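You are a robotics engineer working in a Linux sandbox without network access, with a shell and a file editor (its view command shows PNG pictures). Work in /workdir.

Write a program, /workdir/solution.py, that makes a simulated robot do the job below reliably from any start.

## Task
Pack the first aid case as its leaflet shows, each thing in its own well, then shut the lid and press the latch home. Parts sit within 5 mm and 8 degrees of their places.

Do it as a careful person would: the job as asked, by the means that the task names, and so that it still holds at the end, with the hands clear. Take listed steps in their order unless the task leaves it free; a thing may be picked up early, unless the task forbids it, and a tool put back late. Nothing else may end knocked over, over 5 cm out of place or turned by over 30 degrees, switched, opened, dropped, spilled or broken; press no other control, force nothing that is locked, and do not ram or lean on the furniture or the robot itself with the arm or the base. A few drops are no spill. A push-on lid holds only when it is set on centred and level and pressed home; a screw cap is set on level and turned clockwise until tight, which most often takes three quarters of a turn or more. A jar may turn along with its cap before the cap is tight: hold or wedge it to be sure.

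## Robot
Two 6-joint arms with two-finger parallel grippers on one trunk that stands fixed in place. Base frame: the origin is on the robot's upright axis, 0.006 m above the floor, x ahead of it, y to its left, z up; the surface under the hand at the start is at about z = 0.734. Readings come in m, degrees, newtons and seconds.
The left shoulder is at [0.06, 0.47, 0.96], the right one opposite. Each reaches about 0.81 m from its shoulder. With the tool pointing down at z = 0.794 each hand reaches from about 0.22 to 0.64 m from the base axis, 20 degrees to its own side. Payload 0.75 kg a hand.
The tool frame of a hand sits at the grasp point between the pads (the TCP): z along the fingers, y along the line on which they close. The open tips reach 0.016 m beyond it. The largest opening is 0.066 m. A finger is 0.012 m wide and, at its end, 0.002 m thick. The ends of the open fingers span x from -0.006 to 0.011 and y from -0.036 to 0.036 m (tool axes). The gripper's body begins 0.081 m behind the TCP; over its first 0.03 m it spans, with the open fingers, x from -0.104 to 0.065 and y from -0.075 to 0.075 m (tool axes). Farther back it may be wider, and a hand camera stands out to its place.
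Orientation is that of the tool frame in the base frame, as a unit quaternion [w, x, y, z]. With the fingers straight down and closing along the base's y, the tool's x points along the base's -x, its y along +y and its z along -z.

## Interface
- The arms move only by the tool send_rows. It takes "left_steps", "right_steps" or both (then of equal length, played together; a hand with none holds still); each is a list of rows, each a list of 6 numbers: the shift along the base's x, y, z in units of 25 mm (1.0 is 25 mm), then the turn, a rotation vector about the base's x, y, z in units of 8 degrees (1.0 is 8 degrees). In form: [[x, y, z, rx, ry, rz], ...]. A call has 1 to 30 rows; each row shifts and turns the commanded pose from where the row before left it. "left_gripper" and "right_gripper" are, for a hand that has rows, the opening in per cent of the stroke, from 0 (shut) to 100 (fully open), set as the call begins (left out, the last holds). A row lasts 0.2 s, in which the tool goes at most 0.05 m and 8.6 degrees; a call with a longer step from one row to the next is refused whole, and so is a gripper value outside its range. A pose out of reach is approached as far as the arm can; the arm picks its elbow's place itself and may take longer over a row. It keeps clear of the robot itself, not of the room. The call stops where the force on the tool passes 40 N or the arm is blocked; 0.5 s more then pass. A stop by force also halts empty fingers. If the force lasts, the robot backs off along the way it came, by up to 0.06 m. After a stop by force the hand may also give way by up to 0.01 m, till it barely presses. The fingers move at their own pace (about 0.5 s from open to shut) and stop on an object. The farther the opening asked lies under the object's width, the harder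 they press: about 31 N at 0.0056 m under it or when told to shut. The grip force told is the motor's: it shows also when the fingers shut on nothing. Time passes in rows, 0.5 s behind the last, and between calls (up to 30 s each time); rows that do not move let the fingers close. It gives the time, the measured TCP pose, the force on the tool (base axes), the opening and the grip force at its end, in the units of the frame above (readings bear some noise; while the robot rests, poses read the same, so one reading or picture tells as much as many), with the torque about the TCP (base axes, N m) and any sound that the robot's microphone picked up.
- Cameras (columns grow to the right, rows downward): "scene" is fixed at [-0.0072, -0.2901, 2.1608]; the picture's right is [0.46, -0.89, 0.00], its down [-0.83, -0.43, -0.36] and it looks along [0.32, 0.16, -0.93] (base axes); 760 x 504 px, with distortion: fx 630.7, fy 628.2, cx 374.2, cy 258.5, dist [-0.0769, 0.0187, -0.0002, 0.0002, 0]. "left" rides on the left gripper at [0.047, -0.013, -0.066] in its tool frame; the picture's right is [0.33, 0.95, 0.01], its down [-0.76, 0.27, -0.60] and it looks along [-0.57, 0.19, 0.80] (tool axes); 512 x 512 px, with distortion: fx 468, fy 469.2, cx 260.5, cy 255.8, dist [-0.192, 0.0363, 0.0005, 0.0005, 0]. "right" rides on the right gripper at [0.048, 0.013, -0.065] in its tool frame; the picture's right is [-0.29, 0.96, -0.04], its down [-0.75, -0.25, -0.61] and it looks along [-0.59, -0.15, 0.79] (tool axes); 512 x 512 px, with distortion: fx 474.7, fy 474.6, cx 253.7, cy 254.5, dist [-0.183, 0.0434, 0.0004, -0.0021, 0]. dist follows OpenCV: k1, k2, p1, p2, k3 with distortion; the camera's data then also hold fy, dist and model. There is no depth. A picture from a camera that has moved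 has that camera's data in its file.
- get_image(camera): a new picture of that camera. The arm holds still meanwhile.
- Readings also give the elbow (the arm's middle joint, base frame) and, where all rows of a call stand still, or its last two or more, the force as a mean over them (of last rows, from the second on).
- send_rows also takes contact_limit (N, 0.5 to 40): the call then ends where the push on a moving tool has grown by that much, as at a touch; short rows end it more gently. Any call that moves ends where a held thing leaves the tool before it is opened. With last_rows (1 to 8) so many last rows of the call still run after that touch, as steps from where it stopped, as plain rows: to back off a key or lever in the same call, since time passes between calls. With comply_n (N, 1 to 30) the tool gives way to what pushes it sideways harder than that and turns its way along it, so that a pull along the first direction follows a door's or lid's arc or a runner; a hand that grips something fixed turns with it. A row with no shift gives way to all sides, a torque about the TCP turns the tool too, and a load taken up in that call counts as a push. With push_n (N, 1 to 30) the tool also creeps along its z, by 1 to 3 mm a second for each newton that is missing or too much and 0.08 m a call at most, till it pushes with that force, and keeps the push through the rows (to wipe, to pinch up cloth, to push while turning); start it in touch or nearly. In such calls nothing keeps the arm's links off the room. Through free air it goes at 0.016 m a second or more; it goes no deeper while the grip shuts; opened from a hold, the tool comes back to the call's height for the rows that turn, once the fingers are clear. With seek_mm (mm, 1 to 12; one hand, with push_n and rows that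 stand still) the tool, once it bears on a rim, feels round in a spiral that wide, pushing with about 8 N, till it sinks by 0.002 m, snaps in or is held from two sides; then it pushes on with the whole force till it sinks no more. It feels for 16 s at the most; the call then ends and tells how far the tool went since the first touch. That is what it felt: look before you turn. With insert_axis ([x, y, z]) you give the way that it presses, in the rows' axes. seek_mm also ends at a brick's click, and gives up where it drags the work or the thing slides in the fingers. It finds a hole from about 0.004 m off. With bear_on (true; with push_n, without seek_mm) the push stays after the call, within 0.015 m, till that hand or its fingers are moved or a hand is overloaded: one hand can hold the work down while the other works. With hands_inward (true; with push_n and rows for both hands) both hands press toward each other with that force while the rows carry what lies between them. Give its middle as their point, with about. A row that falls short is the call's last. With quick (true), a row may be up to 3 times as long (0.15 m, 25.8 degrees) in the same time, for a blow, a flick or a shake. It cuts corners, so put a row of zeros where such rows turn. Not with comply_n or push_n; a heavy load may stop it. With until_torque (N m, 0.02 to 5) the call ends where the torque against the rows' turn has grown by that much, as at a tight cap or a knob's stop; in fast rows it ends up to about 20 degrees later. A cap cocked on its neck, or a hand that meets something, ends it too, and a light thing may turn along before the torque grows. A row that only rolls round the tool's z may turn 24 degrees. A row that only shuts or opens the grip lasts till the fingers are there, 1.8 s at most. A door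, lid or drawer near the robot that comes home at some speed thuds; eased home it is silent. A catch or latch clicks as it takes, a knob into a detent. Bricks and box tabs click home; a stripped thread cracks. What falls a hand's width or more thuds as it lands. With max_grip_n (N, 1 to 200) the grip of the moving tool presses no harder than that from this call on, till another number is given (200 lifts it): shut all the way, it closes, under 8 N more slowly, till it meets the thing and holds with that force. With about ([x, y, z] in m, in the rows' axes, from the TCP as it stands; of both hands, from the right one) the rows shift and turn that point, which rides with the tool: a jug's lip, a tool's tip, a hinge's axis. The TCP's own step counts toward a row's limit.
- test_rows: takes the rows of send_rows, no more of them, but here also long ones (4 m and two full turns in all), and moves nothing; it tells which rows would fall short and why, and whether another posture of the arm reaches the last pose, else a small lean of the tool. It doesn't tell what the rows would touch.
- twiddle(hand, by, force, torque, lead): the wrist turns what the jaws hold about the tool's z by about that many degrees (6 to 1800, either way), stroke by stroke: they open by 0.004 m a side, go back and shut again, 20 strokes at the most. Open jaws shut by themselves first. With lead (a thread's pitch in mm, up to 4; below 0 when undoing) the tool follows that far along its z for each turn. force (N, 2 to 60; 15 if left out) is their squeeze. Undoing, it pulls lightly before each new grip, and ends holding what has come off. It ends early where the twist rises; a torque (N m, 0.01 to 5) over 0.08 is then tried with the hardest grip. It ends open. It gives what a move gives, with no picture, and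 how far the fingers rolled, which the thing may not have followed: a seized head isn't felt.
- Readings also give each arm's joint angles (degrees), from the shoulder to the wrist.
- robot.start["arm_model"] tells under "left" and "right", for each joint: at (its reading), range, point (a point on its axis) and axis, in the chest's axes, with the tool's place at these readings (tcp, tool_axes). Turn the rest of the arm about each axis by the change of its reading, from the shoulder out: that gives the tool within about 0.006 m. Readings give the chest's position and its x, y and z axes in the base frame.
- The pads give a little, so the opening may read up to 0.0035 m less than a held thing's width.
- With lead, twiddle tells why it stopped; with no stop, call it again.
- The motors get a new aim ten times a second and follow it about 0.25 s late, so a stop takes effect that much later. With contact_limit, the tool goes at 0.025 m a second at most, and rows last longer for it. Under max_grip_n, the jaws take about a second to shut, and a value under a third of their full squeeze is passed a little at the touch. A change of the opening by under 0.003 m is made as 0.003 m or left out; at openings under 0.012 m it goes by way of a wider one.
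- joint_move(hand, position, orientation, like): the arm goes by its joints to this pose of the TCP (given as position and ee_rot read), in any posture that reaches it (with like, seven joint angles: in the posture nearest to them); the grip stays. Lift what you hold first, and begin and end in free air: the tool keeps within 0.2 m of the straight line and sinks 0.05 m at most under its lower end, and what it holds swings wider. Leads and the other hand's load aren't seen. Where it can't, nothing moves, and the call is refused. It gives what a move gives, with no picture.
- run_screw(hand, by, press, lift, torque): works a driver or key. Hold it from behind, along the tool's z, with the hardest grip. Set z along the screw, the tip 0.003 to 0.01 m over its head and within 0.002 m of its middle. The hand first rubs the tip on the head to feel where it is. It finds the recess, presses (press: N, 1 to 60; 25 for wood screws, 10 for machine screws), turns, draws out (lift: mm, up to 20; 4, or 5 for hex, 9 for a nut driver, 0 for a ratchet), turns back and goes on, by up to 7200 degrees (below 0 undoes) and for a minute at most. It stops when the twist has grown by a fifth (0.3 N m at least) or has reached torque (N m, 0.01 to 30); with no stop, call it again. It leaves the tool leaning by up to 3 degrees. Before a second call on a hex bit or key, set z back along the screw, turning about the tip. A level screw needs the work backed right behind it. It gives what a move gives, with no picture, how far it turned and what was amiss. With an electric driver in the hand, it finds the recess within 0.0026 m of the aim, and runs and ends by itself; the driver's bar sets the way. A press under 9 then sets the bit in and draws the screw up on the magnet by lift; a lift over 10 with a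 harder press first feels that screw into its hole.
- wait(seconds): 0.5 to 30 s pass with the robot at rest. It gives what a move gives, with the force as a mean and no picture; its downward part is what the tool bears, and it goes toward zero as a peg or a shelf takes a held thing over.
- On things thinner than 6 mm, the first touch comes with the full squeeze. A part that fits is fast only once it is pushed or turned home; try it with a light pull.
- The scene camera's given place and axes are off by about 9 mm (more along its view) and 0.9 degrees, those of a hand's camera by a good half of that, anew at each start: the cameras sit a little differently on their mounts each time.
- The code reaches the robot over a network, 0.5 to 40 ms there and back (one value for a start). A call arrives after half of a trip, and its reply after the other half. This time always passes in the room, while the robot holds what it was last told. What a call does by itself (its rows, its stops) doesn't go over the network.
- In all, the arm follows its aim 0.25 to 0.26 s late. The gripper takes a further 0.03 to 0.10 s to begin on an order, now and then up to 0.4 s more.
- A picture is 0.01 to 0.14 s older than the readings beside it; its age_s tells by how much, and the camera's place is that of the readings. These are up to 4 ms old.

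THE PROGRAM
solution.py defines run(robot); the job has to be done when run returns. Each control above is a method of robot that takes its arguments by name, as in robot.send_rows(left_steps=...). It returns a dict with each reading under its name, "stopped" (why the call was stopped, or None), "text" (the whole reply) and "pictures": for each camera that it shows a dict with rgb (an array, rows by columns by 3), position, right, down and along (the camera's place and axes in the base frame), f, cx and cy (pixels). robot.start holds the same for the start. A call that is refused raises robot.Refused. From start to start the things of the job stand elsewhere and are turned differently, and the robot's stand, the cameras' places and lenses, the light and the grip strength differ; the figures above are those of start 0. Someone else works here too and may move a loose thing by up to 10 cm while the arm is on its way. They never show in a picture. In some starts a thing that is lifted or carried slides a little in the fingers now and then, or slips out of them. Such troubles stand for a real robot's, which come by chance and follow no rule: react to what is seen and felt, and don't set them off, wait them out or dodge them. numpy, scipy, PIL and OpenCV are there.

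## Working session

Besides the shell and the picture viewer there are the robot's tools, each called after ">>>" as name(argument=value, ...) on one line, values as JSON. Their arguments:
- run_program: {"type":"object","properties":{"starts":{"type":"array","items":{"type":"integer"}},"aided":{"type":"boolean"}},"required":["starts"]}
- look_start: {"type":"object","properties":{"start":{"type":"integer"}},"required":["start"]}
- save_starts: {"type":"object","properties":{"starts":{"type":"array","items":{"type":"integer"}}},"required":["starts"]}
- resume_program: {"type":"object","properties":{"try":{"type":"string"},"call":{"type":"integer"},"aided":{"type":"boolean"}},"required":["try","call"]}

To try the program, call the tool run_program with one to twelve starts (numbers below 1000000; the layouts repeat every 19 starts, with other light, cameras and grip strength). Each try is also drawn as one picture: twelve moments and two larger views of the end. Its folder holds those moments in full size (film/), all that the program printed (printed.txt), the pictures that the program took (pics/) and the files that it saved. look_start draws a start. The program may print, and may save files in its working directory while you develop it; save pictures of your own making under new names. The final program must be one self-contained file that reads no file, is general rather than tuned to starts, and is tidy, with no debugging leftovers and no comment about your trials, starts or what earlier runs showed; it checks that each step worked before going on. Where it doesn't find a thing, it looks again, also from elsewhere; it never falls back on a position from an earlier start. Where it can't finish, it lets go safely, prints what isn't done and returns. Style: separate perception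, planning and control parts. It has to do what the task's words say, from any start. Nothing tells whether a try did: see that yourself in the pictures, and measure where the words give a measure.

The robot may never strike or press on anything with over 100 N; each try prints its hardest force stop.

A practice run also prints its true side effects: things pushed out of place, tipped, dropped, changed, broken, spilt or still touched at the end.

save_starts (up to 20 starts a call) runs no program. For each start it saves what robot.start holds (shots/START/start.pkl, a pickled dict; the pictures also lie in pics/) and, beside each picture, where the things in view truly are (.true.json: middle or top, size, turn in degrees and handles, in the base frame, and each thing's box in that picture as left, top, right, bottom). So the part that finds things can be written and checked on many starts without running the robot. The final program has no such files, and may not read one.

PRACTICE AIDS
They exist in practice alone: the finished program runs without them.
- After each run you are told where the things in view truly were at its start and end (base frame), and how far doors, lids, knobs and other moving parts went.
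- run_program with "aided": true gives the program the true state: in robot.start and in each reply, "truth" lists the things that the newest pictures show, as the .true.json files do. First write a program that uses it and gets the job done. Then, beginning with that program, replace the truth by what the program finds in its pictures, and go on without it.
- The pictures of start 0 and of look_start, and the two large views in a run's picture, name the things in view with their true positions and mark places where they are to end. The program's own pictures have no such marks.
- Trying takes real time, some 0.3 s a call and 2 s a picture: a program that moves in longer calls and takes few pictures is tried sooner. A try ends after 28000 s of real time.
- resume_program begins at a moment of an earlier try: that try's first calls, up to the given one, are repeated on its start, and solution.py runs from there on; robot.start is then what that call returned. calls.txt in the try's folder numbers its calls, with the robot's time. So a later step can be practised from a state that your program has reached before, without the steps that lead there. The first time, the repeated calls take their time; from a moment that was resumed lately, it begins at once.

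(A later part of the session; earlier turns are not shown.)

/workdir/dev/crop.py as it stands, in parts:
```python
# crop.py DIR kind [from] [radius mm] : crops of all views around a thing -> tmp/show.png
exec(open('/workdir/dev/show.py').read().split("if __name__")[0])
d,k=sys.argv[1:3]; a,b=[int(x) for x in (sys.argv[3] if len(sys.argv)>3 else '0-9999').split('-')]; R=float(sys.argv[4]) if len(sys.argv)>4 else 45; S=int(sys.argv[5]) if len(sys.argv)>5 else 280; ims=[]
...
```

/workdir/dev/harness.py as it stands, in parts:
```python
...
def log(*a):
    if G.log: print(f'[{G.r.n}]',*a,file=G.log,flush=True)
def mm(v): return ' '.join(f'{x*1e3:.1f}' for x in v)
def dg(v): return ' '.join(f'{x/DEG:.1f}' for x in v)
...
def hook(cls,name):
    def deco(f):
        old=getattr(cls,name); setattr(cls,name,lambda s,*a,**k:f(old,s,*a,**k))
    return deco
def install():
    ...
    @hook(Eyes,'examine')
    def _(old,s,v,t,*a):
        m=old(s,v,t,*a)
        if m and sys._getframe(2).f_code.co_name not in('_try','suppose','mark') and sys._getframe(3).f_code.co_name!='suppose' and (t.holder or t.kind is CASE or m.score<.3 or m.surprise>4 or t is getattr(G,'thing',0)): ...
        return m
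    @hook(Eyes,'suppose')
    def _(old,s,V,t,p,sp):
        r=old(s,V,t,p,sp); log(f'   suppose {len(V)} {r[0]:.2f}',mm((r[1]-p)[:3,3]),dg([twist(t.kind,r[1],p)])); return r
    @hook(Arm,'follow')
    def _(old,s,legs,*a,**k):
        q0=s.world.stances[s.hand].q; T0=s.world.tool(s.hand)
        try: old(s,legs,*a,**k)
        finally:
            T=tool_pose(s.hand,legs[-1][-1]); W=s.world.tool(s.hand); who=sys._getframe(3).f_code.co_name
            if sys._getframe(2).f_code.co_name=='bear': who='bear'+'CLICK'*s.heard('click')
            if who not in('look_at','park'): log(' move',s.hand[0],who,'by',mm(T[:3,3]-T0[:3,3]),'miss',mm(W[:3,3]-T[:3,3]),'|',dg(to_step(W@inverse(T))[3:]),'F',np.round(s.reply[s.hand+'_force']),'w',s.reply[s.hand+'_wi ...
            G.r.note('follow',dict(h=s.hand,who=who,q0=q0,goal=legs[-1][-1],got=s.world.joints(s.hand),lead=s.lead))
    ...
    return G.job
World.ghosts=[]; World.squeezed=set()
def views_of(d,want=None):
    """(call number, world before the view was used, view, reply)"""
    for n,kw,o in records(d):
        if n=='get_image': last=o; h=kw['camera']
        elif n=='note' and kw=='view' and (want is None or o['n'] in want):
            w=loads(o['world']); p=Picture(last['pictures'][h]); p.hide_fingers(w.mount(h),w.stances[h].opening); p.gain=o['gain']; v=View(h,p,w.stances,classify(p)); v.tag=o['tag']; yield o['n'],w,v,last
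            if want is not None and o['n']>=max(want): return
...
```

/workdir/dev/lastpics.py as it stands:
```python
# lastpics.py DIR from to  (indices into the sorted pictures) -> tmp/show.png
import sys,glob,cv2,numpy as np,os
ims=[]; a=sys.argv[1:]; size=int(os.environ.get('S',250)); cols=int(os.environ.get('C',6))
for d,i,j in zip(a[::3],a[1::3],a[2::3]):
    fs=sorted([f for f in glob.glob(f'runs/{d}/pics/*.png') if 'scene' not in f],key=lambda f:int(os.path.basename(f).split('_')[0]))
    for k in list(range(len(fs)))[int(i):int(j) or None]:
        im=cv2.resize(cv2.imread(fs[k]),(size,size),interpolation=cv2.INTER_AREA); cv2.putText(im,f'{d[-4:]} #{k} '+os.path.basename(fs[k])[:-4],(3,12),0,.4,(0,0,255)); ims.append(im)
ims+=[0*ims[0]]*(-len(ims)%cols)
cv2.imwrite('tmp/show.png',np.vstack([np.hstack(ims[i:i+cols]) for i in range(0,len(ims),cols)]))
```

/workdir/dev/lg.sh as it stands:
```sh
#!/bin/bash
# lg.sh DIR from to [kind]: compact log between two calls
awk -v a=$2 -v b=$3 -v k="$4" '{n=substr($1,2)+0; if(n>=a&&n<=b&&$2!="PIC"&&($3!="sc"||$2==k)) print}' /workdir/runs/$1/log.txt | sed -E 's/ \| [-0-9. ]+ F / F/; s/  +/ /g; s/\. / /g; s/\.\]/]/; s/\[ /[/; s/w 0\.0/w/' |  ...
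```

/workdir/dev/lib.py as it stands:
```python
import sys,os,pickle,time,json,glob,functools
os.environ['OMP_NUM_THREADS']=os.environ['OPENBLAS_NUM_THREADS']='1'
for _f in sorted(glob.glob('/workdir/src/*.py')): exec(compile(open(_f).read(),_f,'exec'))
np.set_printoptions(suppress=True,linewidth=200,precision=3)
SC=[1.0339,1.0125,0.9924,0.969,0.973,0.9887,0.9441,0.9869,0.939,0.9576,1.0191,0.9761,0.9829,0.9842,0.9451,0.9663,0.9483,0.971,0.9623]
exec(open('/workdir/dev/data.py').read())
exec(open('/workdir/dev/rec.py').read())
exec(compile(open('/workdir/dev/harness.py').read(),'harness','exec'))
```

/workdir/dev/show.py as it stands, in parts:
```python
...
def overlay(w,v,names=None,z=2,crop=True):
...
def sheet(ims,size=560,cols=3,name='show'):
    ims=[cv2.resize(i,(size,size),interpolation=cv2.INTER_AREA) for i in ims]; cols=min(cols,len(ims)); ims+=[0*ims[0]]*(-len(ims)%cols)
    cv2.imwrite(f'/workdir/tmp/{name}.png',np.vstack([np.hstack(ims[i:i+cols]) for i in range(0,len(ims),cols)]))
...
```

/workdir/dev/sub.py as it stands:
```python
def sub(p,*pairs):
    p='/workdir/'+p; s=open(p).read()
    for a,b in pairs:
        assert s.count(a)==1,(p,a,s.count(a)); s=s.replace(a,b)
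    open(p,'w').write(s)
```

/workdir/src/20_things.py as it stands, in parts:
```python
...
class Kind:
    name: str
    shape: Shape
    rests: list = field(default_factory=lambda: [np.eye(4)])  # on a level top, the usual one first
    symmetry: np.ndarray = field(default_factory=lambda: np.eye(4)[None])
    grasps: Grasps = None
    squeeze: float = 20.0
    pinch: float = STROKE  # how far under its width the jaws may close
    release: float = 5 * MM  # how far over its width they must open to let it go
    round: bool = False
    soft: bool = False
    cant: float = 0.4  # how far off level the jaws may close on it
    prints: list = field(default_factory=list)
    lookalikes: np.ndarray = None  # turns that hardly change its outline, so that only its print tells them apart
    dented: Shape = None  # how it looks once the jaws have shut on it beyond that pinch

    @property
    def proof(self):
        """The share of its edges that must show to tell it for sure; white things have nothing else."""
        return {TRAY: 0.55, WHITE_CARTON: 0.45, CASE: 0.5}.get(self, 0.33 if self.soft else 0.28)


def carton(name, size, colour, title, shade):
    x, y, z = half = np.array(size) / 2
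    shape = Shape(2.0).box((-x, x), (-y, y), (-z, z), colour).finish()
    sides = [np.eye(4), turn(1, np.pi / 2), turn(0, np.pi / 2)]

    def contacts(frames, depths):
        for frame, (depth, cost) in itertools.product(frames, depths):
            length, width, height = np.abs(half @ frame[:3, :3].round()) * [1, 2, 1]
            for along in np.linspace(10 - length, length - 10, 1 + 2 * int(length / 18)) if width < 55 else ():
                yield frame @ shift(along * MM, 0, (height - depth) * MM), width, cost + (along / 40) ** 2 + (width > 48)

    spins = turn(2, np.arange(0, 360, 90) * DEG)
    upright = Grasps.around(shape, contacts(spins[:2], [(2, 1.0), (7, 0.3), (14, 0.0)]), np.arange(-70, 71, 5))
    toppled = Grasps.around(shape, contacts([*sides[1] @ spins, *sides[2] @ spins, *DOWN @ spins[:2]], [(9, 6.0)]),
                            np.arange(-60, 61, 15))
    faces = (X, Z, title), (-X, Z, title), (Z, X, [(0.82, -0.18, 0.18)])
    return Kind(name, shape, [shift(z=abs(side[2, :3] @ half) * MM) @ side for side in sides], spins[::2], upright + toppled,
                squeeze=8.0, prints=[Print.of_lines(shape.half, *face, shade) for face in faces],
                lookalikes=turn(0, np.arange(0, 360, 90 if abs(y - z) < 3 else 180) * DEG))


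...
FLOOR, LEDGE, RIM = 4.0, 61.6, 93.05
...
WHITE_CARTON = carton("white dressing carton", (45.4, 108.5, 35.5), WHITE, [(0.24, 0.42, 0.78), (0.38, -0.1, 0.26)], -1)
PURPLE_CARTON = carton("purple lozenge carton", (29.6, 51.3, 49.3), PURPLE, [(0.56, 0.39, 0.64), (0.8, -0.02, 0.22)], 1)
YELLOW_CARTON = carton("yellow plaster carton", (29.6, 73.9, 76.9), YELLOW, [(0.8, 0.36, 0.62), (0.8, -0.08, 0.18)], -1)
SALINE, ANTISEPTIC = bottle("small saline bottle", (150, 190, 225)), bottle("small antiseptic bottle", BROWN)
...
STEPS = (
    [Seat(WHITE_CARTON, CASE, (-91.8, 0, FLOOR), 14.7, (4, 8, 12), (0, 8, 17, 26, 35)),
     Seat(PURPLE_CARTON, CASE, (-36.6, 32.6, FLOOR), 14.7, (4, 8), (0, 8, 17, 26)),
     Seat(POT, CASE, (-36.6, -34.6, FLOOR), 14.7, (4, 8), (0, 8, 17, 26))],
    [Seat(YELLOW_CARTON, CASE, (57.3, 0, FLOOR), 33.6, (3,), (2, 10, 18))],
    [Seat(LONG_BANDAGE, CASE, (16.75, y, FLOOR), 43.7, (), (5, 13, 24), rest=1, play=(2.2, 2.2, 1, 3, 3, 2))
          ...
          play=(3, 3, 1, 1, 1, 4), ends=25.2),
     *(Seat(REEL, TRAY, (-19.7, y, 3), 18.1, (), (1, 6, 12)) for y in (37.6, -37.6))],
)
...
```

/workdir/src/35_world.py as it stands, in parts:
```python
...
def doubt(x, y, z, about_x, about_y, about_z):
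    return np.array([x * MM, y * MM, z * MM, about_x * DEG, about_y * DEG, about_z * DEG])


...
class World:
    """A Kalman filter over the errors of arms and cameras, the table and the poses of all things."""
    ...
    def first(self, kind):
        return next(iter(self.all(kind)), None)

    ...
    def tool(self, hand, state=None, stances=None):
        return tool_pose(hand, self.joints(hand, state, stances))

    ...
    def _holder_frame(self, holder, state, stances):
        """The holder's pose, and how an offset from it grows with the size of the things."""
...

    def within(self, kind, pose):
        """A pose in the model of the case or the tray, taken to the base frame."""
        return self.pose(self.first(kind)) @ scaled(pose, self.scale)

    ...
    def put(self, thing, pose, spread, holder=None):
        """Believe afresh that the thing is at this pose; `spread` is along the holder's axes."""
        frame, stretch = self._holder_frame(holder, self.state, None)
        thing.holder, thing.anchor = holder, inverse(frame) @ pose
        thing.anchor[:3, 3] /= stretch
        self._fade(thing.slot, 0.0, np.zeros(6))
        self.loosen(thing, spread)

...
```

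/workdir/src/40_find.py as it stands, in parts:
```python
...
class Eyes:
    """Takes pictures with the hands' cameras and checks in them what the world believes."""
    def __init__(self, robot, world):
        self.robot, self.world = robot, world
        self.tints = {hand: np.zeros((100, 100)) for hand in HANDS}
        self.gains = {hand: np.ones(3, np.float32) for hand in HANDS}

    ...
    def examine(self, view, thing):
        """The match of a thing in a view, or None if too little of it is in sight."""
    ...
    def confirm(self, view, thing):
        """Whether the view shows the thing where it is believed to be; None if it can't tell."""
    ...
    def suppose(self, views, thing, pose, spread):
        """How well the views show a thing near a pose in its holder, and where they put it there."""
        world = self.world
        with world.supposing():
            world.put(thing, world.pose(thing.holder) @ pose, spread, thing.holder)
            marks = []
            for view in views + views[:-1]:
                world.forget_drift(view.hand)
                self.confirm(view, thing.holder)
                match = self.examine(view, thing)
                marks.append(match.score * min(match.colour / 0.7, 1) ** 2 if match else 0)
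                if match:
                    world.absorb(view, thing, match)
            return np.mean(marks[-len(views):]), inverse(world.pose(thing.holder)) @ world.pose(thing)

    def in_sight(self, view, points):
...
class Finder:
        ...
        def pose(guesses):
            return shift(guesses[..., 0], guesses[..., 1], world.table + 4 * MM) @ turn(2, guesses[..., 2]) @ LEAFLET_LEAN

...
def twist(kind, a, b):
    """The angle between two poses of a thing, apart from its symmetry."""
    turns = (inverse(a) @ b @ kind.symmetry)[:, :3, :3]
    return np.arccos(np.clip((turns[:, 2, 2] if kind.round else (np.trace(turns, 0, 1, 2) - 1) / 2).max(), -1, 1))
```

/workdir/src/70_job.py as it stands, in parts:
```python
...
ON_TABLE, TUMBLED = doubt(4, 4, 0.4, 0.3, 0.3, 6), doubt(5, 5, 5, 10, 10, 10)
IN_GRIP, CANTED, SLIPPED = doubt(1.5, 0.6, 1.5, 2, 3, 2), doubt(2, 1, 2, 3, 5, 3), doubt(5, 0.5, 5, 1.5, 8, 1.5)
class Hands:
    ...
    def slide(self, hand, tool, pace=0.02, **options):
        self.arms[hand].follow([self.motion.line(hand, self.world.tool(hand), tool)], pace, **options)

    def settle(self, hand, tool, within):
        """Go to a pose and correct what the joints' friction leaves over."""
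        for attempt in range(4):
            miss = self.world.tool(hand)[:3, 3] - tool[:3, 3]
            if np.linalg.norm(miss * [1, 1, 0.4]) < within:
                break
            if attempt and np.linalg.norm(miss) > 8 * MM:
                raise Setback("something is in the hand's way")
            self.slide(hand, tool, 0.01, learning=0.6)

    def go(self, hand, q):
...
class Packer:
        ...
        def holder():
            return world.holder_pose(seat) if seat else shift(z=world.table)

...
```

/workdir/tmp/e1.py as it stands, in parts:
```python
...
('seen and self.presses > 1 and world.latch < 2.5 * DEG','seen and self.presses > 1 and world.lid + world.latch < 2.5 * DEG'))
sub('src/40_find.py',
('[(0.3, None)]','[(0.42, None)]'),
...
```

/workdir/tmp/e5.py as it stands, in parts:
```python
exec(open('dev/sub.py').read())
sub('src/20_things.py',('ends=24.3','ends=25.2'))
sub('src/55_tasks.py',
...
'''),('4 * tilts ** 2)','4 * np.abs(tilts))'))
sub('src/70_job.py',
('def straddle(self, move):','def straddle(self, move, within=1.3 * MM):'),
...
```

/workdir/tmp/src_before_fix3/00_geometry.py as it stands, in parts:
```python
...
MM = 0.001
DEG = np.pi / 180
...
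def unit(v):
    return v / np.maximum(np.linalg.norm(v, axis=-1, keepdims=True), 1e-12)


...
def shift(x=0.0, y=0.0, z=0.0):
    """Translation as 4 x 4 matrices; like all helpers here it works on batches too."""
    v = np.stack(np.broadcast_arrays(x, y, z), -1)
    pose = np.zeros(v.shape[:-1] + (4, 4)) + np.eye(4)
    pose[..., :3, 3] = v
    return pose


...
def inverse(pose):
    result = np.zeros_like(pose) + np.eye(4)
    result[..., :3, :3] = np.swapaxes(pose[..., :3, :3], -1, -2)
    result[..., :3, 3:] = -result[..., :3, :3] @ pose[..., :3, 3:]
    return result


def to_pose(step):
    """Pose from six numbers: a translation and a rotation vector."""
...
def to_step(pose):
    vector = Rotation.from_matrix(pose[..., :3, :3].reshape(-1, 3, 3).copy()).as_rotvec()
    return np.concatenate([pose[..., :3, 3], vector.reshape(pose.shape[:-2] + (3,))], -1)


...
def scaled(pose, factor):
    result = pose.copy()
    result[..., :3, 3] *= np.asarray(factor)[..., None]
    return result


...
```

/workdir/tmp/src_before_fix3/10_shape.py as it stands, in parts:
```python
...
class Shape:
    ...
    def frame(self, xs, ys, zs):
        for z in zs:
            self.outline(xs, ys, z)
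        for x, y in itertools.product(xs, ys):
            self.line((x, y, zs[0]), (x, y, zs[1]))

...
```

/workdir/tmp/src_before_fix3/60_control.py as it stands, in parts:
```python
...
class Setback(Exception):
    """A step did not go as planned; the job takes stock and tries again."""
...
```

```bash
cd /workdir && dev/lg.sh 061_start3805 107 134 white | head -50; awk '{n=substr($1,2)+0; if(n>=174&&n<=179) print}' runs/061_start3805/log.txt | cut -c1-150; S=260 C=6 python3 dev/lastpics.py 061_start3805 108 179; cat dev/show.py | head -30
```

```text
[107] DONE case r spot c2 ''
[107] MOVE white r seat c7 grip (0.0 26.7 21.5 | -127.3 -127.3 0.0) cpu 180
[109] white sc 0.59 col 0.95 sh 1.00 n 280 sur 0.7
[110] grip r 66.0 -> 65.8 0.1 
[111] move r straddle by -69.7 -2.6 -61.1 miss -0.2 -0.6 -0.3 F[11 0 -5] w658 
[112] move r straddle by 0.1 0.7 -19.7 miss -0.5 0.2 -1.0 F[3 -0 5] w658 
[113] white sc 0.76 col 0.98 sh 1.00 n 193 sur 1.9
[114] move r settle by 1.5 0.1 -23.8 miss -0.4 -0.2 -0.0 F[2 -0 6] w658 
[115] grip r -21.1 -> 43.7 6.4 
[116] move r withdraw by -0.0 0.0 20.0 miss 0.6 -0.0 -1.2 F[-0 -1 -9] w437 
[117] white sc 0.54 col 0.98 sh 0.99 n 173 sur 0.6
[117] white sc 0.54 col 0.98 sh 0.99 n 173 sur 0.3
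[117] white sc 0.54 col 0.98 sh 0.99 n 173 sur 0.6
[117] load shift (-0.4 -0.2 -0.0 | -0.6 -0.3 -0.3)
[118] move r place by -30.1 420.3 32.0 miss 82.8 -278.1 82.7 F[1 -1 0] w152 stopped in row 12 (right hand): the held thing left th
[118] DONE white r seat c7 [303.2 -145.1 126.9 / 83.7] TRUE white 357.3,-301.6,12.0/20.0! Setback('stopped in row 12 (right hand):
[118] SETBACK stopped in row 12 (right hand): the held thing left the tool; the commanded pose is now the measured one ['carry_out
[119] white sc 0.04 col 0.46 sh 0.50 n 125 sur 1.4
[119] white sc 0.12 col 0.49 sh 0.54 n 106 sur 3.1
[119] white sc 0.04 col 0.46 sh 0.49 n 125 sur 1.5
[119] white sc 0.13 col 0.51 sh 0.54 n 105 sur 2.4
[119] SETBACK the white dressing carton is not where it should be ['inspect_load']
[120] grip r 60.9 -> 60.7 0.1 
[122] grip r 66.0 -> 65.8 0.1 
[133] MOVE white r seat c8 grip (0.0 12.6 21.7 | 124.7 124.7 -5.4) cpu 189
[175] PIC r verify_seat look_with_either
[175]    case sc 0.71 col 0.99 sh 0.54 n 600 sur 1.5
[175]    suppose 1 0.39 -1.5 -2.8 0.1 0.9
[175]    suppose 1 0.51 -3.5 -5.3 7.4 4.0
[177] PIC r verify_seat look_with_either
[177]    case sc 0.71 col 1.00 sh 0.33 n 600 sur 1.9
[177]    suppose 2 0.32 -0.6 -3.7 -1.5 2.5
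[177]    suppose 2 0.40 -3.9 -5.3 7.4 4.5
[179] PIC r verify_seat look_with_either
[179]    case sc 0.74 col 0.97 sh 0.46 n 600 sur 1.8
[179]    suppose 3 0.43 -1.6 -3.5 -0.4 3.8
[179]    suppose 3 0.36 -4.1 -6.0 6.9 4.0
[179]    white sc 0.58 col 0.99 sh 0.96 n 208 sur 5.8
[179] DONE white r seat c8 [0.1 2.7 1.9 / 4.5] TRUE white 14.8,-5.2,14.0/1.0! ''
[179] MOVE purpl r seat c5 grip (0.0 3.9 27.4 | 119.3 -119.3 15.7) cpu 206
# show.py dir n[:thing] ... -> tmp/show.png  (believed model in blue, fitted in green/red)
exec(open('/workdir/dev/lib.py').read())
def overlay(w,v,names=None,z=2,crop=True):
    im=cv2.resize(np.clip(v.picture.raw*v.picture.gain,0,255).astype(np.uint8)[...,::-1],None,fx=z,fy=z,interpolation=cv2.INTER_CUBIC); P=[]
    E=Eyes(None,w)
    for t in w.things:
        if names and (short(t.kind) not in names or (t.holder is None and any(o.holder for o in w.all(t.kind)) and "all" not in names)): continue
        m=E.examine(v,t)
        if not m: continue
        P.append(m.pixels)
        for p,k in zip(m.pixels,m.weight): cv2.circle(im,tuple(int(x) for x in ((p+.5)*z-.5)*16),12,(0,int(255*min(1,k*2)),int(255*(1-min(1,k*2)))),-1,cv2.LINE_AA,4)
        cv2.putText(im,f'{m.score:.2f}/{m.colour:.2f}',tuple((m.pixels.min(0)*z).astype(int)),0,.45,(255,0,0))
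    if names and P and crop:
        P=np.vstack(P)*z; c=(P.max(0)+P.min(0))/2; r=np.ptp(P,axis=0).max()/2+25*z
        im=cv2.getRectSubPix(im,(int(2*r),int(2*r)),tuple(c))
    return im
def sheet(ims,size=560,cols=3,name='show'):
    ims=[cv2.resize(i,(size,size),interpolation=cv2.INTER_AREA) for i in ims]; cols=min(cols,len(ims)); ims+=[0*ims[0]]*(-len(ims)%cols)
    cv2.imwrite(f'/workdir/tmp/{name}.png',np.vstack([np.hstack(ims[i:i+cols]) for i in range(0,len(ims),cols)]))
if __name__=='__main__':
    ims=[]; size=480
    for a in sys.argv[1:]:
        if 'start' in a: d=a; continue
        if a.startswith('-s'): size=int(a[2:]); continue
        n,*names=a.split(':')
        for n,w,v,o in views_of(d,[int(n)]): im=cv2.resize(overlay(w,v,names,3),(size,size),interpolation=cv2.INTER_AREA); cv2.putText(im,f'{n} {v.hand}',(5,15),0,.5,(0,0,255)); ims.append(im)
    sheet(ims,size)
```

View /workdir/tmp/show.png

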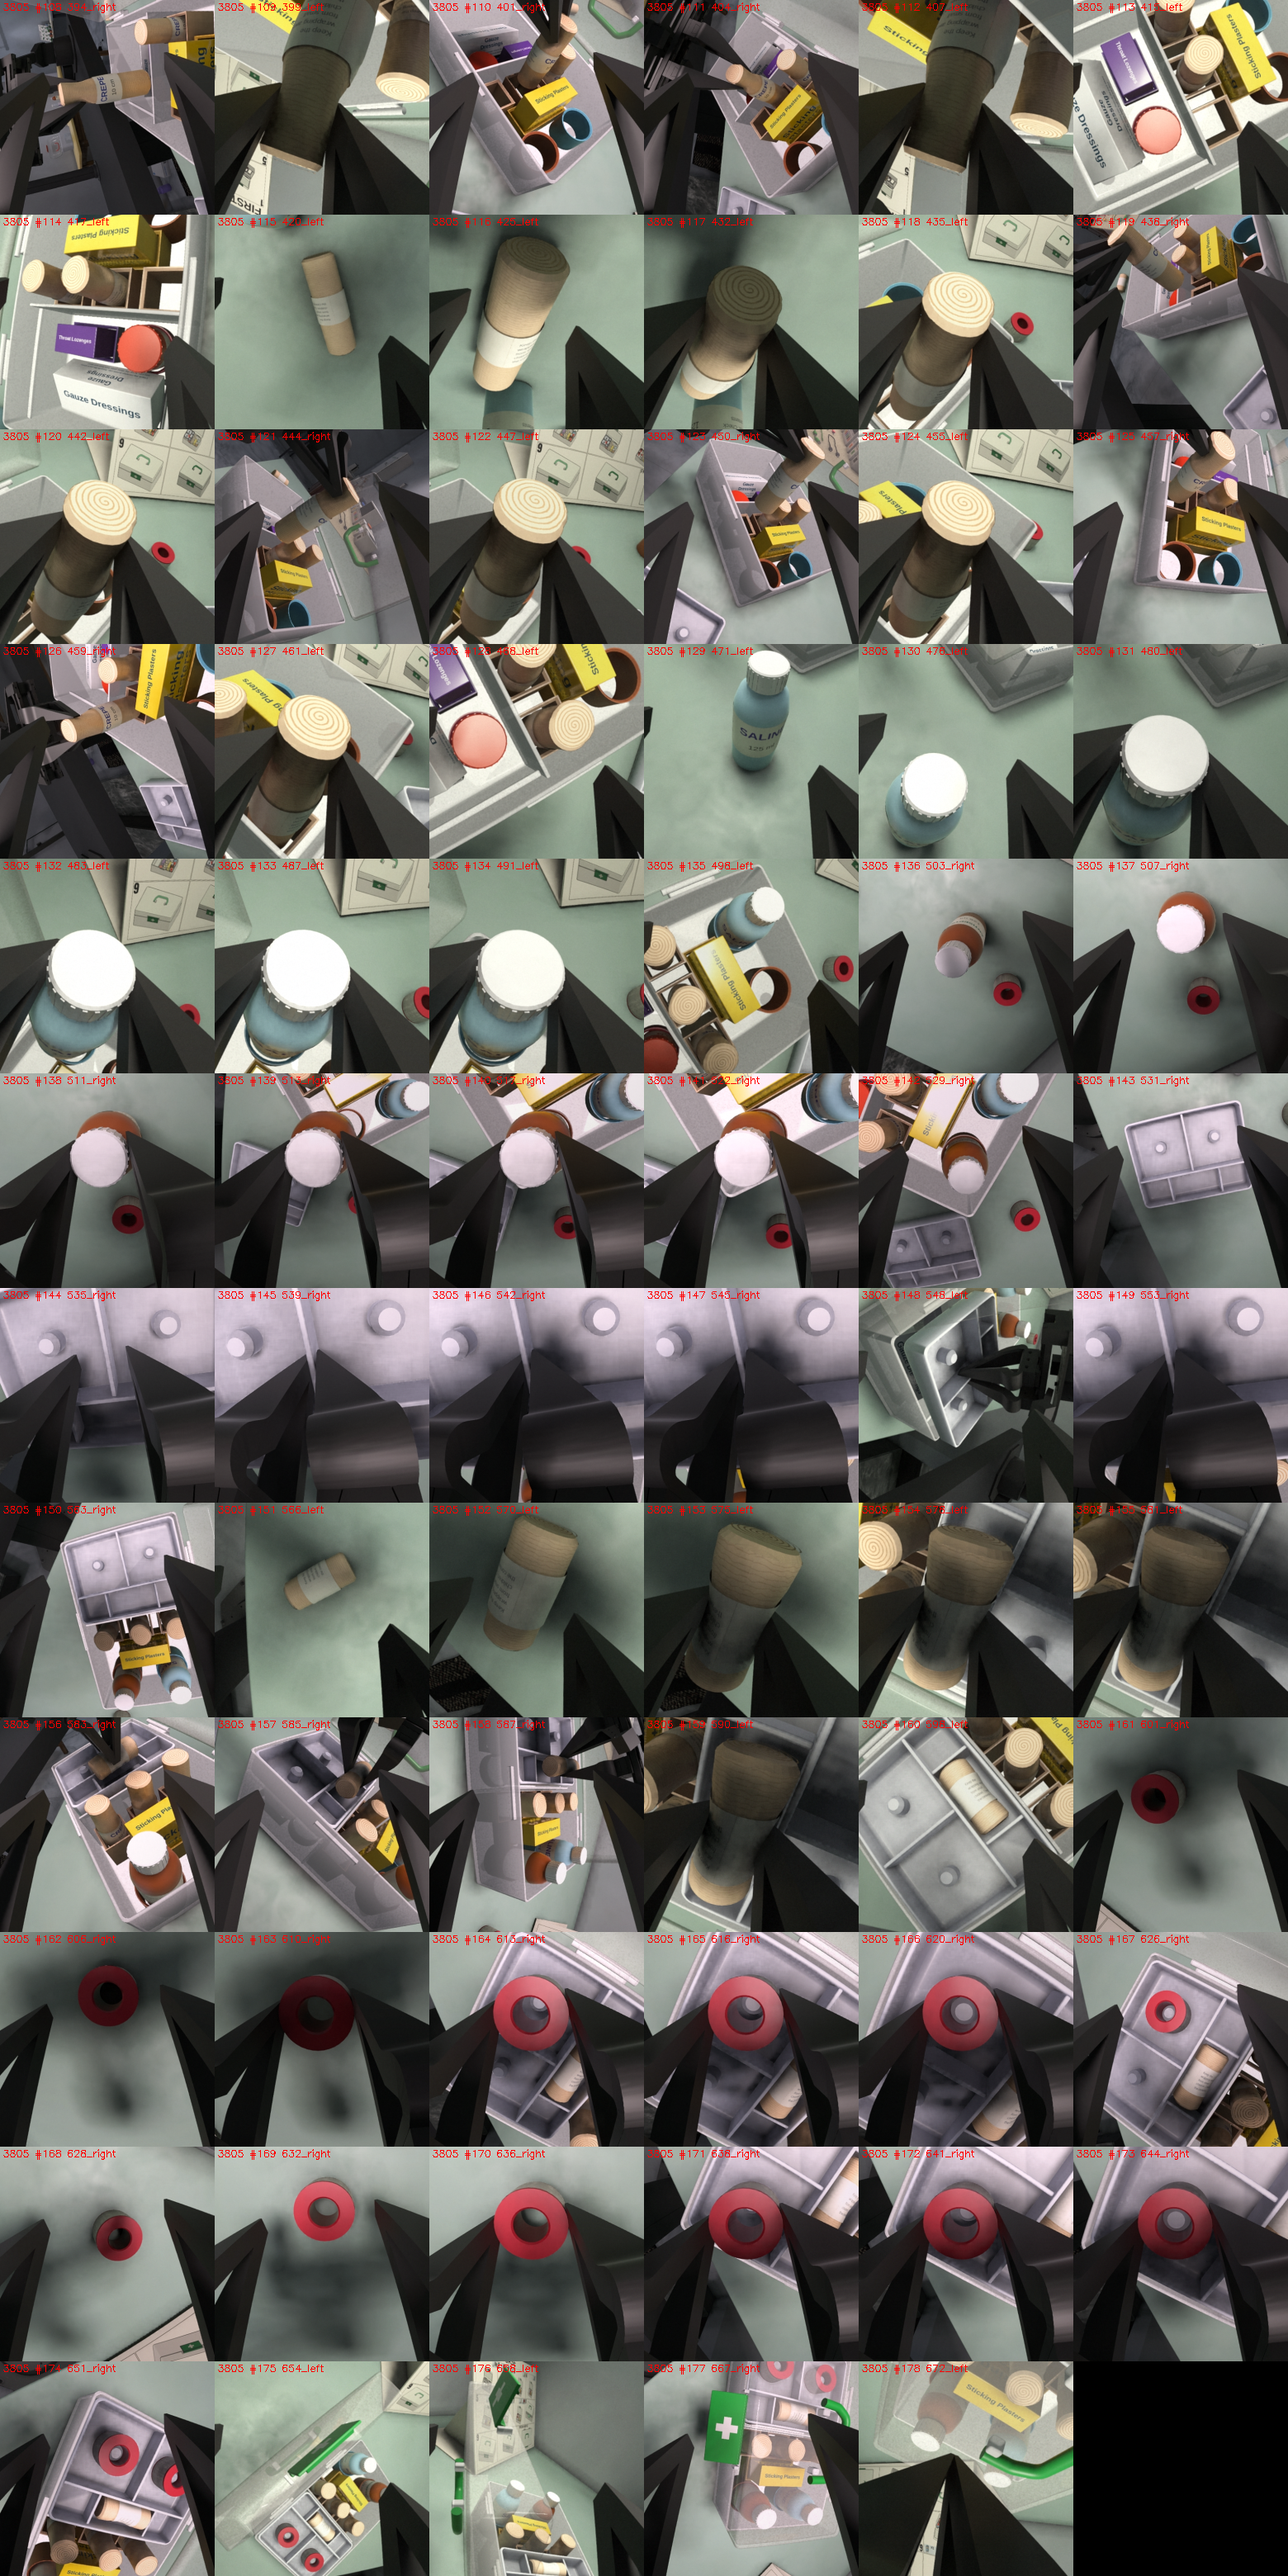

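```bash
cd /workdir && grep "PIC" runs/061_start3805/log.txt | awk '{n=substr($1,2)+0; if(n>=119&&n<=136) printf "%s; ",$0}'; cat > tmp/v.py <<'EOF'
exec(open('/workdir/dev/show.py').read().replace("if __name__=='__main__':","if 0:"))
ims=[]
for n,w,v,o in views_of('061_start3805',[133,135,139,144,147,149,175,179]):
    im=cv2.resize(overlay(w,v,['white'],3),(350,350),interpolation=cv2.INTER_AREA); cv2.putText(im,f'{n} {v.hand}',(5,15),0,.5,(0,0,255)); ims.append(im)
    t=w.first(WHITE_CARTON); print(n,mm(w.pose(t)[:3,3]-[0,0,w.table]),w.pose(t)[2,:3].round(2),round(w.scale,4),round(w.table,4))
sheet(ims,350,4)
EOF
python3 tmp/v.py
```

```text
[119] PIC r free inspect_load; [124] PIC r find_again sweep; [127] PIC r find_again sweep; [129] PIC r find_again sweep; [131] PIC r find_again sweep; [133] PIC r find_again make_sure; [135] PIC r seize straddle; 133 488.4 -301.7 18.5 [0.   0.01 1.  ] 0.9875 0.7429
135 486.6 -300.2 18.5 [0.   0.01 1.  ] 0.9876 0.7428
139 485.8 -301.0 18.5 [0.   0.01 1.  ] 0.9871 0.743
144 455.8 -301.0 70.2 [0.   0.01 1.  ] 0.986 0.7427
147 392.1 4.4 68.2 [ 0.14 -0.    0.99] 0.9858 0.7426
149 392.1 5.2 69.5 [ 0.14 -0.    0.99] 0.9861 0.7426
175 388.1 10.1 23.2 [0. 0. 1.] 0.9859 0.742
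179 388.0 9.9 23.1 [0. 0. 1.] 0.9857 0.742
```

View /workdir/tmp/show.png

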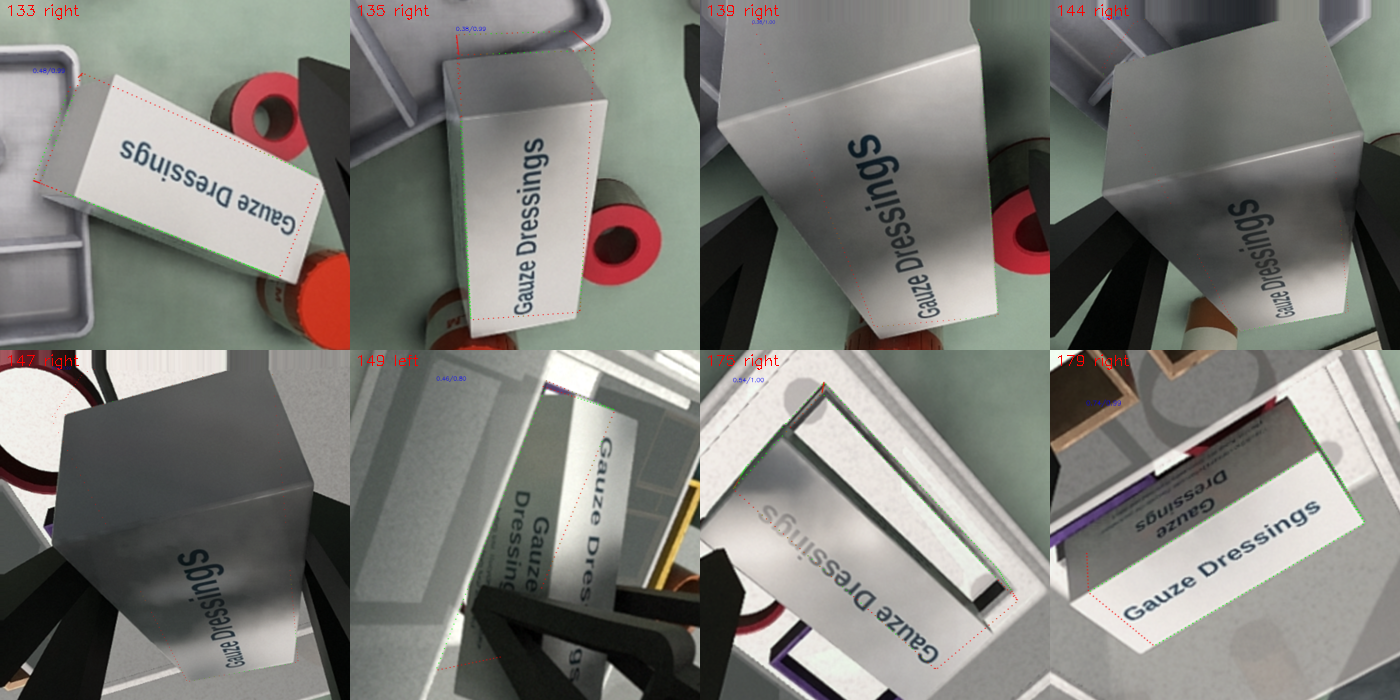

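```bash
cd /workdir && cat > dev/t_scores.py <<'EOF'
import glob,re,numpy as np,collections as C
seat=C.defaultdict(list); hand=C.defaultdict(list); table=C.defaultdict(list)
for f in sorted(glob.glob('/workdir/runs/0[4-9]*/log.txt')):
    L=open(f).read().splitlines(); k=None; S=[]; pic=''; best=None
    for l in L:
        p=l.split()
        if len(p)<3: continue
        if p[1]=='MOVE': k=p[2]; S=[]
        if p[1]=='PIC':
            if best is not None: (hand if 'inspect' in pic else table)[bk].append((best,f.split('/')[-2][:3]+'_'+f.split('start')[1].split('/')[0]+pn))
            pic=p[-1]; pn=p[0]; best=None
        if p[2]=='sc' and p[1]==k and pic in('inspect_load','straddle'): best=max(best or 0,float(p[3])); bk=k
        if p[1]=='suppose': S.append(float(p[3]))
        if p[1]=='DONE' and p[4]=='seat' and S: seat[k].append((S[-2],len(S)//2,f.split('/')[-2]+('*' if 'Setback' in l else '')))
for k,v in seat.items(): v.sort(); print('seat',k,len(v),np.percentile([a[0] for a in v],[10,50]).round(2),v[:4])
for name,D in(('hand',hand),('table',table)):
  for k,v in D.items(): v.sort(); print(name,k,len(v),np.percentile([a[0] for a in v],[2,5,10,25,50]).round(2))
EOF
python3 dev/t_scores.py; sed -n '/^def fit_pose/,$p' src/30_edges.py
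```

```text
seat reel 78 [0.61 0.74] [(0.23, 3, '045_start237*'), (0.47, 1, '043_start204'), (0.49, 1, '045_start237'), (0.51, 1, '043_start204')]
seat short 40 [0.36 0.44] [(0.2, 3, '052_start1016*'), (0.34, 1, '043_start202'), (0.36, 1, '043_start203'), (0.36, 1, '044_start208')]
seat white 38 [0.62 0.7 ] [(0.43, 3, '061_start3805'), (0.58, 1, '048_start1024'), (0.59, 1, '043_start201'), (0.61, 1, '045_start233')]
seat purpl 36 [0.56 0.6 ] [(0.53, 1, '043_start202'), (0.54, 1, '048_start1024'), (0.55, 1, '048_start1017'), (0.55, 2, '048_start1011')]
seat pot 38 [0.36 0.45] [(0.27, 2, '044_start207'), (0.34, 1, '044_start206'), (0.35, 1, '043_start204'), (0.35, 1, '045_start237')]
seat yello 36 [0.31 0.58] [(0.28, 1, '045_start244'), (0.28, 1, '060_start3815'), (0.29, 1, '061_start3815'), (0.31, 1, '045_start237')]
seat long 107 [0.38 0.43] [(0.28, 1, '044_start213'), (0.29, 1, '048_start1012'), (0.29, 2, '048_start1012'), (0.29, 2, '061_start3805')]
seat sali 35 [0.41 0.47] [(0.39, 1, '044_start206'), (0.4, 1, '061_start3808'), (0.41, 1, '045_start236'), (0.41, 1, '060_start3811')]
seat anti 35 [0.41 0.5 ] [(0.33, 1, '043_start200'), (0.36, 1, '044_start206'), (0.38, 1, '044_start205'), (0.41, 1, '045_start233')]
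seat tray 35 [0.68 0.73] [(0.51, 1, '044_start218'), (0.66, 1, '045_start236'), (0.67, 1, '044_start213'), (0.68, 1, '043_start202')]
hand reel 321 [0.38 0.41 0.45 0.55 0.68]
hand short 197 [0.21 0.26 0.28 0.35 0.39]
hand white 177 [0.19 0.43 0.5  0.56 0.63]
hand purpl 187 [0.47 0.51 0.55 0.61 0.68]
hand pot 165 [0.37 0.42 0.46 0.58 0.65]
hand yello 244 [0.34 0.41 0.49 0.58 0.66]
hand long 637 [0.37 0.39 0.4  0.43 0.47]
hand sali 175 [0.48 0.5  0.52 0.56 0.63]
hand anti 175 [0.37 0.49 0.51 0.56 0.64]
hand tray 206 [0.25 0.43 0.46 0.55 0.6 ]
table reel 56 [0.52 0.52 0.54 0.58 0.62]
table short 29 [0.28 0.41 0.48 0.53 0.55]
table long 102 [0.44 0.45 0.46 0.49 0.52]
table case 35 [0.6  0.64 0.65 0.72 0.76]
table white 38 [0.28 0.39 0.52 0.57 0.72]
table purpl 36 [0.27 0.38 0.44 0.49 0.55]
table pot 36 [0.25 0.39 0.44 0.5  0.56]
table yello 46 [0.32 0.34 0.4  0.48 0.58]
table sali 34 [0.39 0.39 0.4  0.41 0.48]
table anti 32 [0.49 0.49 0.5  0.53 0.6 ]
table tray 36 [0.39 0.55 0.56 0.61 0.68]
def fit_pose(picture, shape, believed, spread, others, up):
    """Fits a shape to a picture; gives None where too little of it is in view."""
    random, pose = np.random.default_rng(0), believed
    for stage in range(4):
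        mean = to_step(inverse(pose) @ believed)
        narrow = (1.0, 0.25, 0.0, 0.0)[stage]
        match = EdgeMatch(picture, shape, pose, others, up, spread * narrow, 250 if narrow else 600)
        if match.count < 8:
            return None
        step = np.zeros(6)
        if match.doubt > 1.0:
            step = match.explore(mean * (stage == 0), spread * narrow, random)
        step = match.refine(step, mean, spread)
        if stage < 3:
            pose = pose @ to_pose(step)
    match.about, match.pose = pose, pose @ to_pose(step)
    match.surprise = np.linalg.norm(np.linalg.solve(spread, step - mean))
    return match
```

```bash
cd /workdir && grep -c "SETBACK something is in" runs/0[4-9]*/log.txt | grep -v ":0"; cat > dev/t_settle.py <<'EOF'
import glob,re,numpy as np
for f in sorted(glob.glob('/workdir/runs/0[4-9]*/log.txt')):
    out=[]
    for h in 'lr':
        R=[[float(x) for x in m.groups()[1:]] + [m.group(1)=='settle'] for m in re.finditer(r'move %s (\w+) by (\S+) (\S+) (\S+) miss (\S+) (\S+) (\S+) '%h,open(f).read())]
        if len(R)<40: continue
        R=np.array(R); k=np.flatnonzero((R[1:,6]>0)&(R[1:,2]>.5)&(R[:-1,2]<-.5)&(R[1:,2]<8))+1
        out.append(f'{h} n{len(k)} '+' '.join(f'{x:.0f}' for x in R[k,5][:9]))
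    if out: print(f.split('/')[-2],' | '.join(out))
EOF
python3 dev/t_settle.py | tail -32
```

```text
runs/044_start206/log.txt:2
runs/061_start3804/log.txt:2
044_start205 l n5 -3 2 1 -1 1 | r n6 -1 1 -0 1 1 0
044_start206 l n4 0 -0 -1 -4 | r n2 -1 0
044_start207 r n3 -1 6 2
044_start208 l n8 -0 2 -1 1 3 -0 -0 -1 | r n2 -1 -1
044_start213 l n2 -1 2 | r n3 0 -1 -2
044_start218 l n2 0 -1 | r n5 2 3 -3 2 3
045_start226 l n4 -0 0 -0 0 | r n3 -1 -2 1
045_start233 l n5 -2 0 3 -0 1 | r n3 -0 0 0
045_start236 l n5 2 -1 3 -3 -1 | r n6 2 -0 4 -1 -0 1
045_start237 l n1 0 | r n5 2 5 -1 1 -2
045_start242 l n5 -2 -3 0 -3 -3 | r n2 -0 -0
045_start244 l n2 1 2 | r n5 1 -0 -1 -2 -1
048_start1011 l n2 -0 -2 | r n5 -2 0 -2 2 2
048_start1012 l n2 -2 -2 | r n8 -0 2 1 3 0 2 2 3
048_start1015 l n5 -0 -1 -0 -2 -1 | r n4 2 -0 5 1
048_start1016 l n6 1 -1 -2 -0 2 -1 | r n6 0 1 -0 2 3 0
048_start1017 l n3 -0 1 -0 | r n1 -0
048_start1024 l n4 2 1 0 0 | r n4 2 1 -1 1
060_start3811 l n3 0 -1 -4 | r n3 -0 2 -0
060_start3812 l n4 -1 1 6 -0 | r n3 -0 -1 1
060_start3813 l n4 2 -0 -0 1 | r n4 -0 -1 -2 -0
060_start3814 l n5 -0 0 5 -1 2 | r n2 -2 0
060_start3815 r n0 
060_start3816 l n1 -1
060_start3818 l n5 2 1 0 -1 -2 | r n6 1 -0 -2 0 0 -1
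061_start3804 l n6 -1 -1 -2 -0 -0 0 | r n10 -2 4 7 0 -2 10 4 0 -2
061_start3805 l n4 0 -1 -2 1 | r n4 0 -1 4 -1
061_start3808 l n2 -0 0 | r n3 0 3 1
061_start3809 l n4 -3 -0 -1 -1 | r n6 1 -2 0 6 -1 -1
061_start3812 l n2 -3 1 | r n2 -0 0
061_start3815 l n1 -0 | r n3 0 0 -1
061_start3816 l n7 -1 -0 1 -1 -2 1 -0 | r n3 -0 -1 -2
```

```bash
cd /workdir && rm -rf tmp/src_061 && cp -r src tmp/src_061 && grep -n "def unit" -A3 src/00_geometry.py && cat > tmp/e.py <<'EOF'
exec(open('dev/sub.py').read())
sub('src/70_job.py',('''        for attempt in range(4):
            miss = self.world.tool(hand)[:3, 3] - tool[:3, 3]
            if np.linalg.norm(miss * [1, 1, 0.4]) < within:
                break
            if attempt and np.linalg.norm(miss) > 8 * MM:
                raise Setback("something is in the hand's way")
            self.slide(hand, tool, 0.01, learning=0.6)
''','''        side, overshot = np.zeros(3), False
        for attempt in range(5):
            miss = self.world.tool(hand)[:3, 3] - tool[:3, 3]
            if np.linalg.norm(miss * [1, 1, 0.4]) < within:
                break
            if miss @ side > 8 * MM or (attempt and np.linalg.norm(miss[:2]) > 8 * MM):
                raise Setback("something is in the hand's way")
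            overshot = overshot or miss @ side < -3.5 * MM
            side = Z if overshot else unit(miss)
            if overshot:  # it would swing to and fro, so from now on it comes from above
                self.slide(hand, shift(z=max(miss[2], 7 * MM)) @ tool, 0.01, learning=0.0)
            self.slide(hand, tool, 0.01, learning=0.9 if overshot else 0.6)
'''))
sub('src/35_world.py',('''    def within(self, kind, pose):''','''    def frame(self, holder):
        return self._holder_frame(holder, self.state, None)[0]

    def within(self, kind, pose):'''))
sub('src/40_find.py',('''            world.put(thing, world.pose(thing.holder) @ pose, spread, thing.holder)
''','''            world.put(thing, world.frame(thing.holder) @ pose, spread, thing.holder)
'''),('''                self.confirm(view, thing.holder)
                match = self.examine(view, thing)
                marks.append(match.score * min(match.colour / 0.7, 1) ** 2 if match else 0)
''','''                if isinstance(thing.holder, Thing):
                    self.confirm(view, thing.holder)
                match = self.examine(view, thing)
                marks.append(match.score * min(match.colour / thing.kind.vivid, 1) ** 2 if match else 0)
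'''),('''inverse(world.pose(thing.holder)) @ world.pose(thing)
''','''inverse(world.frame(thing.holder)) @ world.pose(thing)

    def best_fit(self, views, thing, pose, spread):
        """The best of many suppositions, scattered ever closer around a pose in the holder."""
        best = self.suppose(views, thing, pose, spread)
        for size in np.repeat([2.0, 1.0], [22, 8]):
            middle = pose if size > 1 else best[1]
            pivot = shift(*PAD if thing.holder in HANDS else middle[:3, 3])
            guess = pivot @ to_pose(size * spread * self.random.normal(size=6)) @ inverse(pivot) @ middle
            best = max(best, self.suppose(views, thing, guess, spread), key=lambda fit: fit[0])
        return best

    def reconsider(self, views, thing, firm, loose):
        """Drop the believed pose of a thing if another, some way off, fits the views clearly better."""
        world = self.world
        believed = inverse(world.frame(thing.holder)) @ world.pose(thing)
        mark, pose = self.best_fit(views, thing, believed, loose)
        if mark > max(1.2 * self.suppose(views, thing, believed, firm)[0], 0.35):
            world.put(thing, world.frame(thing.holder) @ pose, loose / 2, thing.holder)
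'''),('''        self.robot, self.world = robot, world
        self.tints''','''        self.robot, self.world, self.random = robot, world, np.random.default_rng(0)
        self.tints'''))
sub('src/20_things.py',('''    cant: float = 0.4 ''','''    vivid: float = 0.7  # the share of its colours that pictures can be trusted to bear out
    cant: float = 0.4 '''),('def carton(name, size, colour, title, shade):','def carton(name, size, colour, title, shade, **traits):'),
('else 180) * DEG))','else 180) * DEG), **traits)'),
('''YELLOW, [(0.8, 0.36, 0.62), (0.8, -0.08, 0.18)], -1)''','''YELLOW, [(0.8, 0.36, 0.62), (0.8, -0.08, 0.18)], -1,
                       vivid=0.4)'''),
('(0, 8, 17, 26, 35)),','(0, 8, 17, 26, 35), proof=0.5),'),('''32.6, FLOOR), 14.7, (4, 8), (0, 8, 17, 26)),''','''32.6, FLOOR), 14.7, (4, 8), (0, 8, 17, 26), proof=0.4),'''),
('(3,), (2, 10, 18))','(3,), (2, 10, 18), proof=0.38)'),('(), (1, 6, 12)) for','(), (1, 6, 12), proof=0.35) for'))
sub('dev/harness.py',('''World.ghosts=[];''','''Eyes.random=np.random.default_rng(0); World.ghosts=[];'''),
('''r=old(s,V,t,p,sp); log(''','''r=old(s,V,t,p,sp); sys._getframe(2).f_code.co_name=='best_fit' or log('''),
('''    @hook(Arm,'follow')''','''    @hook(Eyes,'best_fit')
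    def _(old,s,V,t,p,sp):
        r=old(s,V,t,p,sp); log(f'   best_fit {len(V)} {r[0]:.2f}',mm((r[1]-p)[:3,3]),dg([twist(t.kind,r[1],p)])); return r
    @hook(Arm,'follow')'''))
EOF
python3 tmp/e.py; cat > dev/t_refit.py <<'EOF'
exec(open('/workdir/dev/lib.py').read())
D={n:(w,v) for n,w,v,o in views_of('061_start3805',[124,127,129,131,133,135,144,147,152,175,177,179])}
for ns,firm,loose,up in (([133],ON_TABLE,TUMBLED,8),([133,135],ON_TABLE,TUMBLED,8),([131,133,135],ON_TABLE,TUMBLED,0),([144],IN_GRIP,SLIPPED,0),([147],IN_GRIP,SLIPPED,0),([152],IN_GRIP,SLIPPED,0),([175],doubt(1,1,.7,1,1,2),doubt(4,4,5,5,5,5),7),([175,177],doubt(1,1,.7,1,1,2),doubt(4,4,5,5,5,5),7),([175,177,179],doubt(1,1,.7,1,1,2),doubt(4,4,5,5,5,5),7)):
    w=D[ns[-1]][0]; V=[D[n][1] for n in ns]; E=Eyes(None,w); t=w.first(WHITE_CARTON); p=inverse(w.frame(t.holder))@w.pose(t); t0=time.time()
    if isinstance(t.holder,Thing): p=scaled(STEPS[0][0].pose,w.scale)
    for k in range(2):
        m,q=E.best_fit(V,t,shift(z=up*MM)@p,loose); print(ns,f'{E.suppose(V,t,p,firm)[0]:.2f} -> {m:.2f}',mm((q-p)[:3,3]),dg(to_step(q@inverse(p))[3:]),round(time.time()-t0))
EOF
python3 dev/t_refit.py
```

```text
24:def unit(v):
25-    return v / np.maximum(np.linalg.norm(v, axis=-1, keepdims=True), 1e-12)
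26-
27-
[133] 0.48 -> 0.68 12.6 -7.3 6.1 8.0 11.7 1.3 4
[133] 0.48 -> 0.65 14.0 -4.5 7.4 18.4 4.5 -0.4 8
[133, 135] 0.38 -> 0.64 1.2 -3.6 14.2 2.1 16.1 0.9 9
[133, 135] 0.38 -> 0.64 1.4 -3.6 14.3 2.1 16.1 0.9 19
[131, 133, 135] 0.51 -> 0.66 1.0 -3.7 14.4 2.1 16.1 1.0 14
[131, 133, 135] 0.51 -> 0.66 1.0 -3.8 14.3 2.1 16.1 0.9 28
[144] 0.25 -> 0.67 -6.5 -0.5 -12.3 7.3 14.1 0.6 4
[144] 0.25 -> 0.67 -6.4 -0.5 -12.4 7.3 14.1 0.5 8
[147] 0.17 -> 0.58 -5.5 0.9 -10.6 1.1 16.1 2.4 4
[147] 0.17 -> 0.58 -5.4 0.6 -10.7 1.1 16.1 2.4 9
[152] 0.18 -> 0.32 -3.4 0.2 -0.2 -0.8 -13.3 0.5 4
[152] 0.18 -> 0.38 0.0 0.2 -17.3 3.6 -13.4 0.9 9
[175] 0.39 -> 0.77 14.8 -4.3 13.5 2.7 0.5 2.1 9
[175] 0.39 -> 0.77 14.9 -4.3 13.4 2.7 0.5 2.1 17
[175, 177] 0.32 -> 0.73 14.5 -5.4 14.8 -0.0 0.1 1.7 23
[175, 177] 0.32 -> 0.73 14.6 -5.5 14.9 -0.0 0.1 1.7 44
[175, 177, 179] 0.43 -> 0.75 14.4 -5.5 14.6 -0.1 0.2 1.7 36
[175, 177, 179] 0.43 -> 0.75 14.4 -5.5 14.6 -0.1 0.2 1.7 72
```

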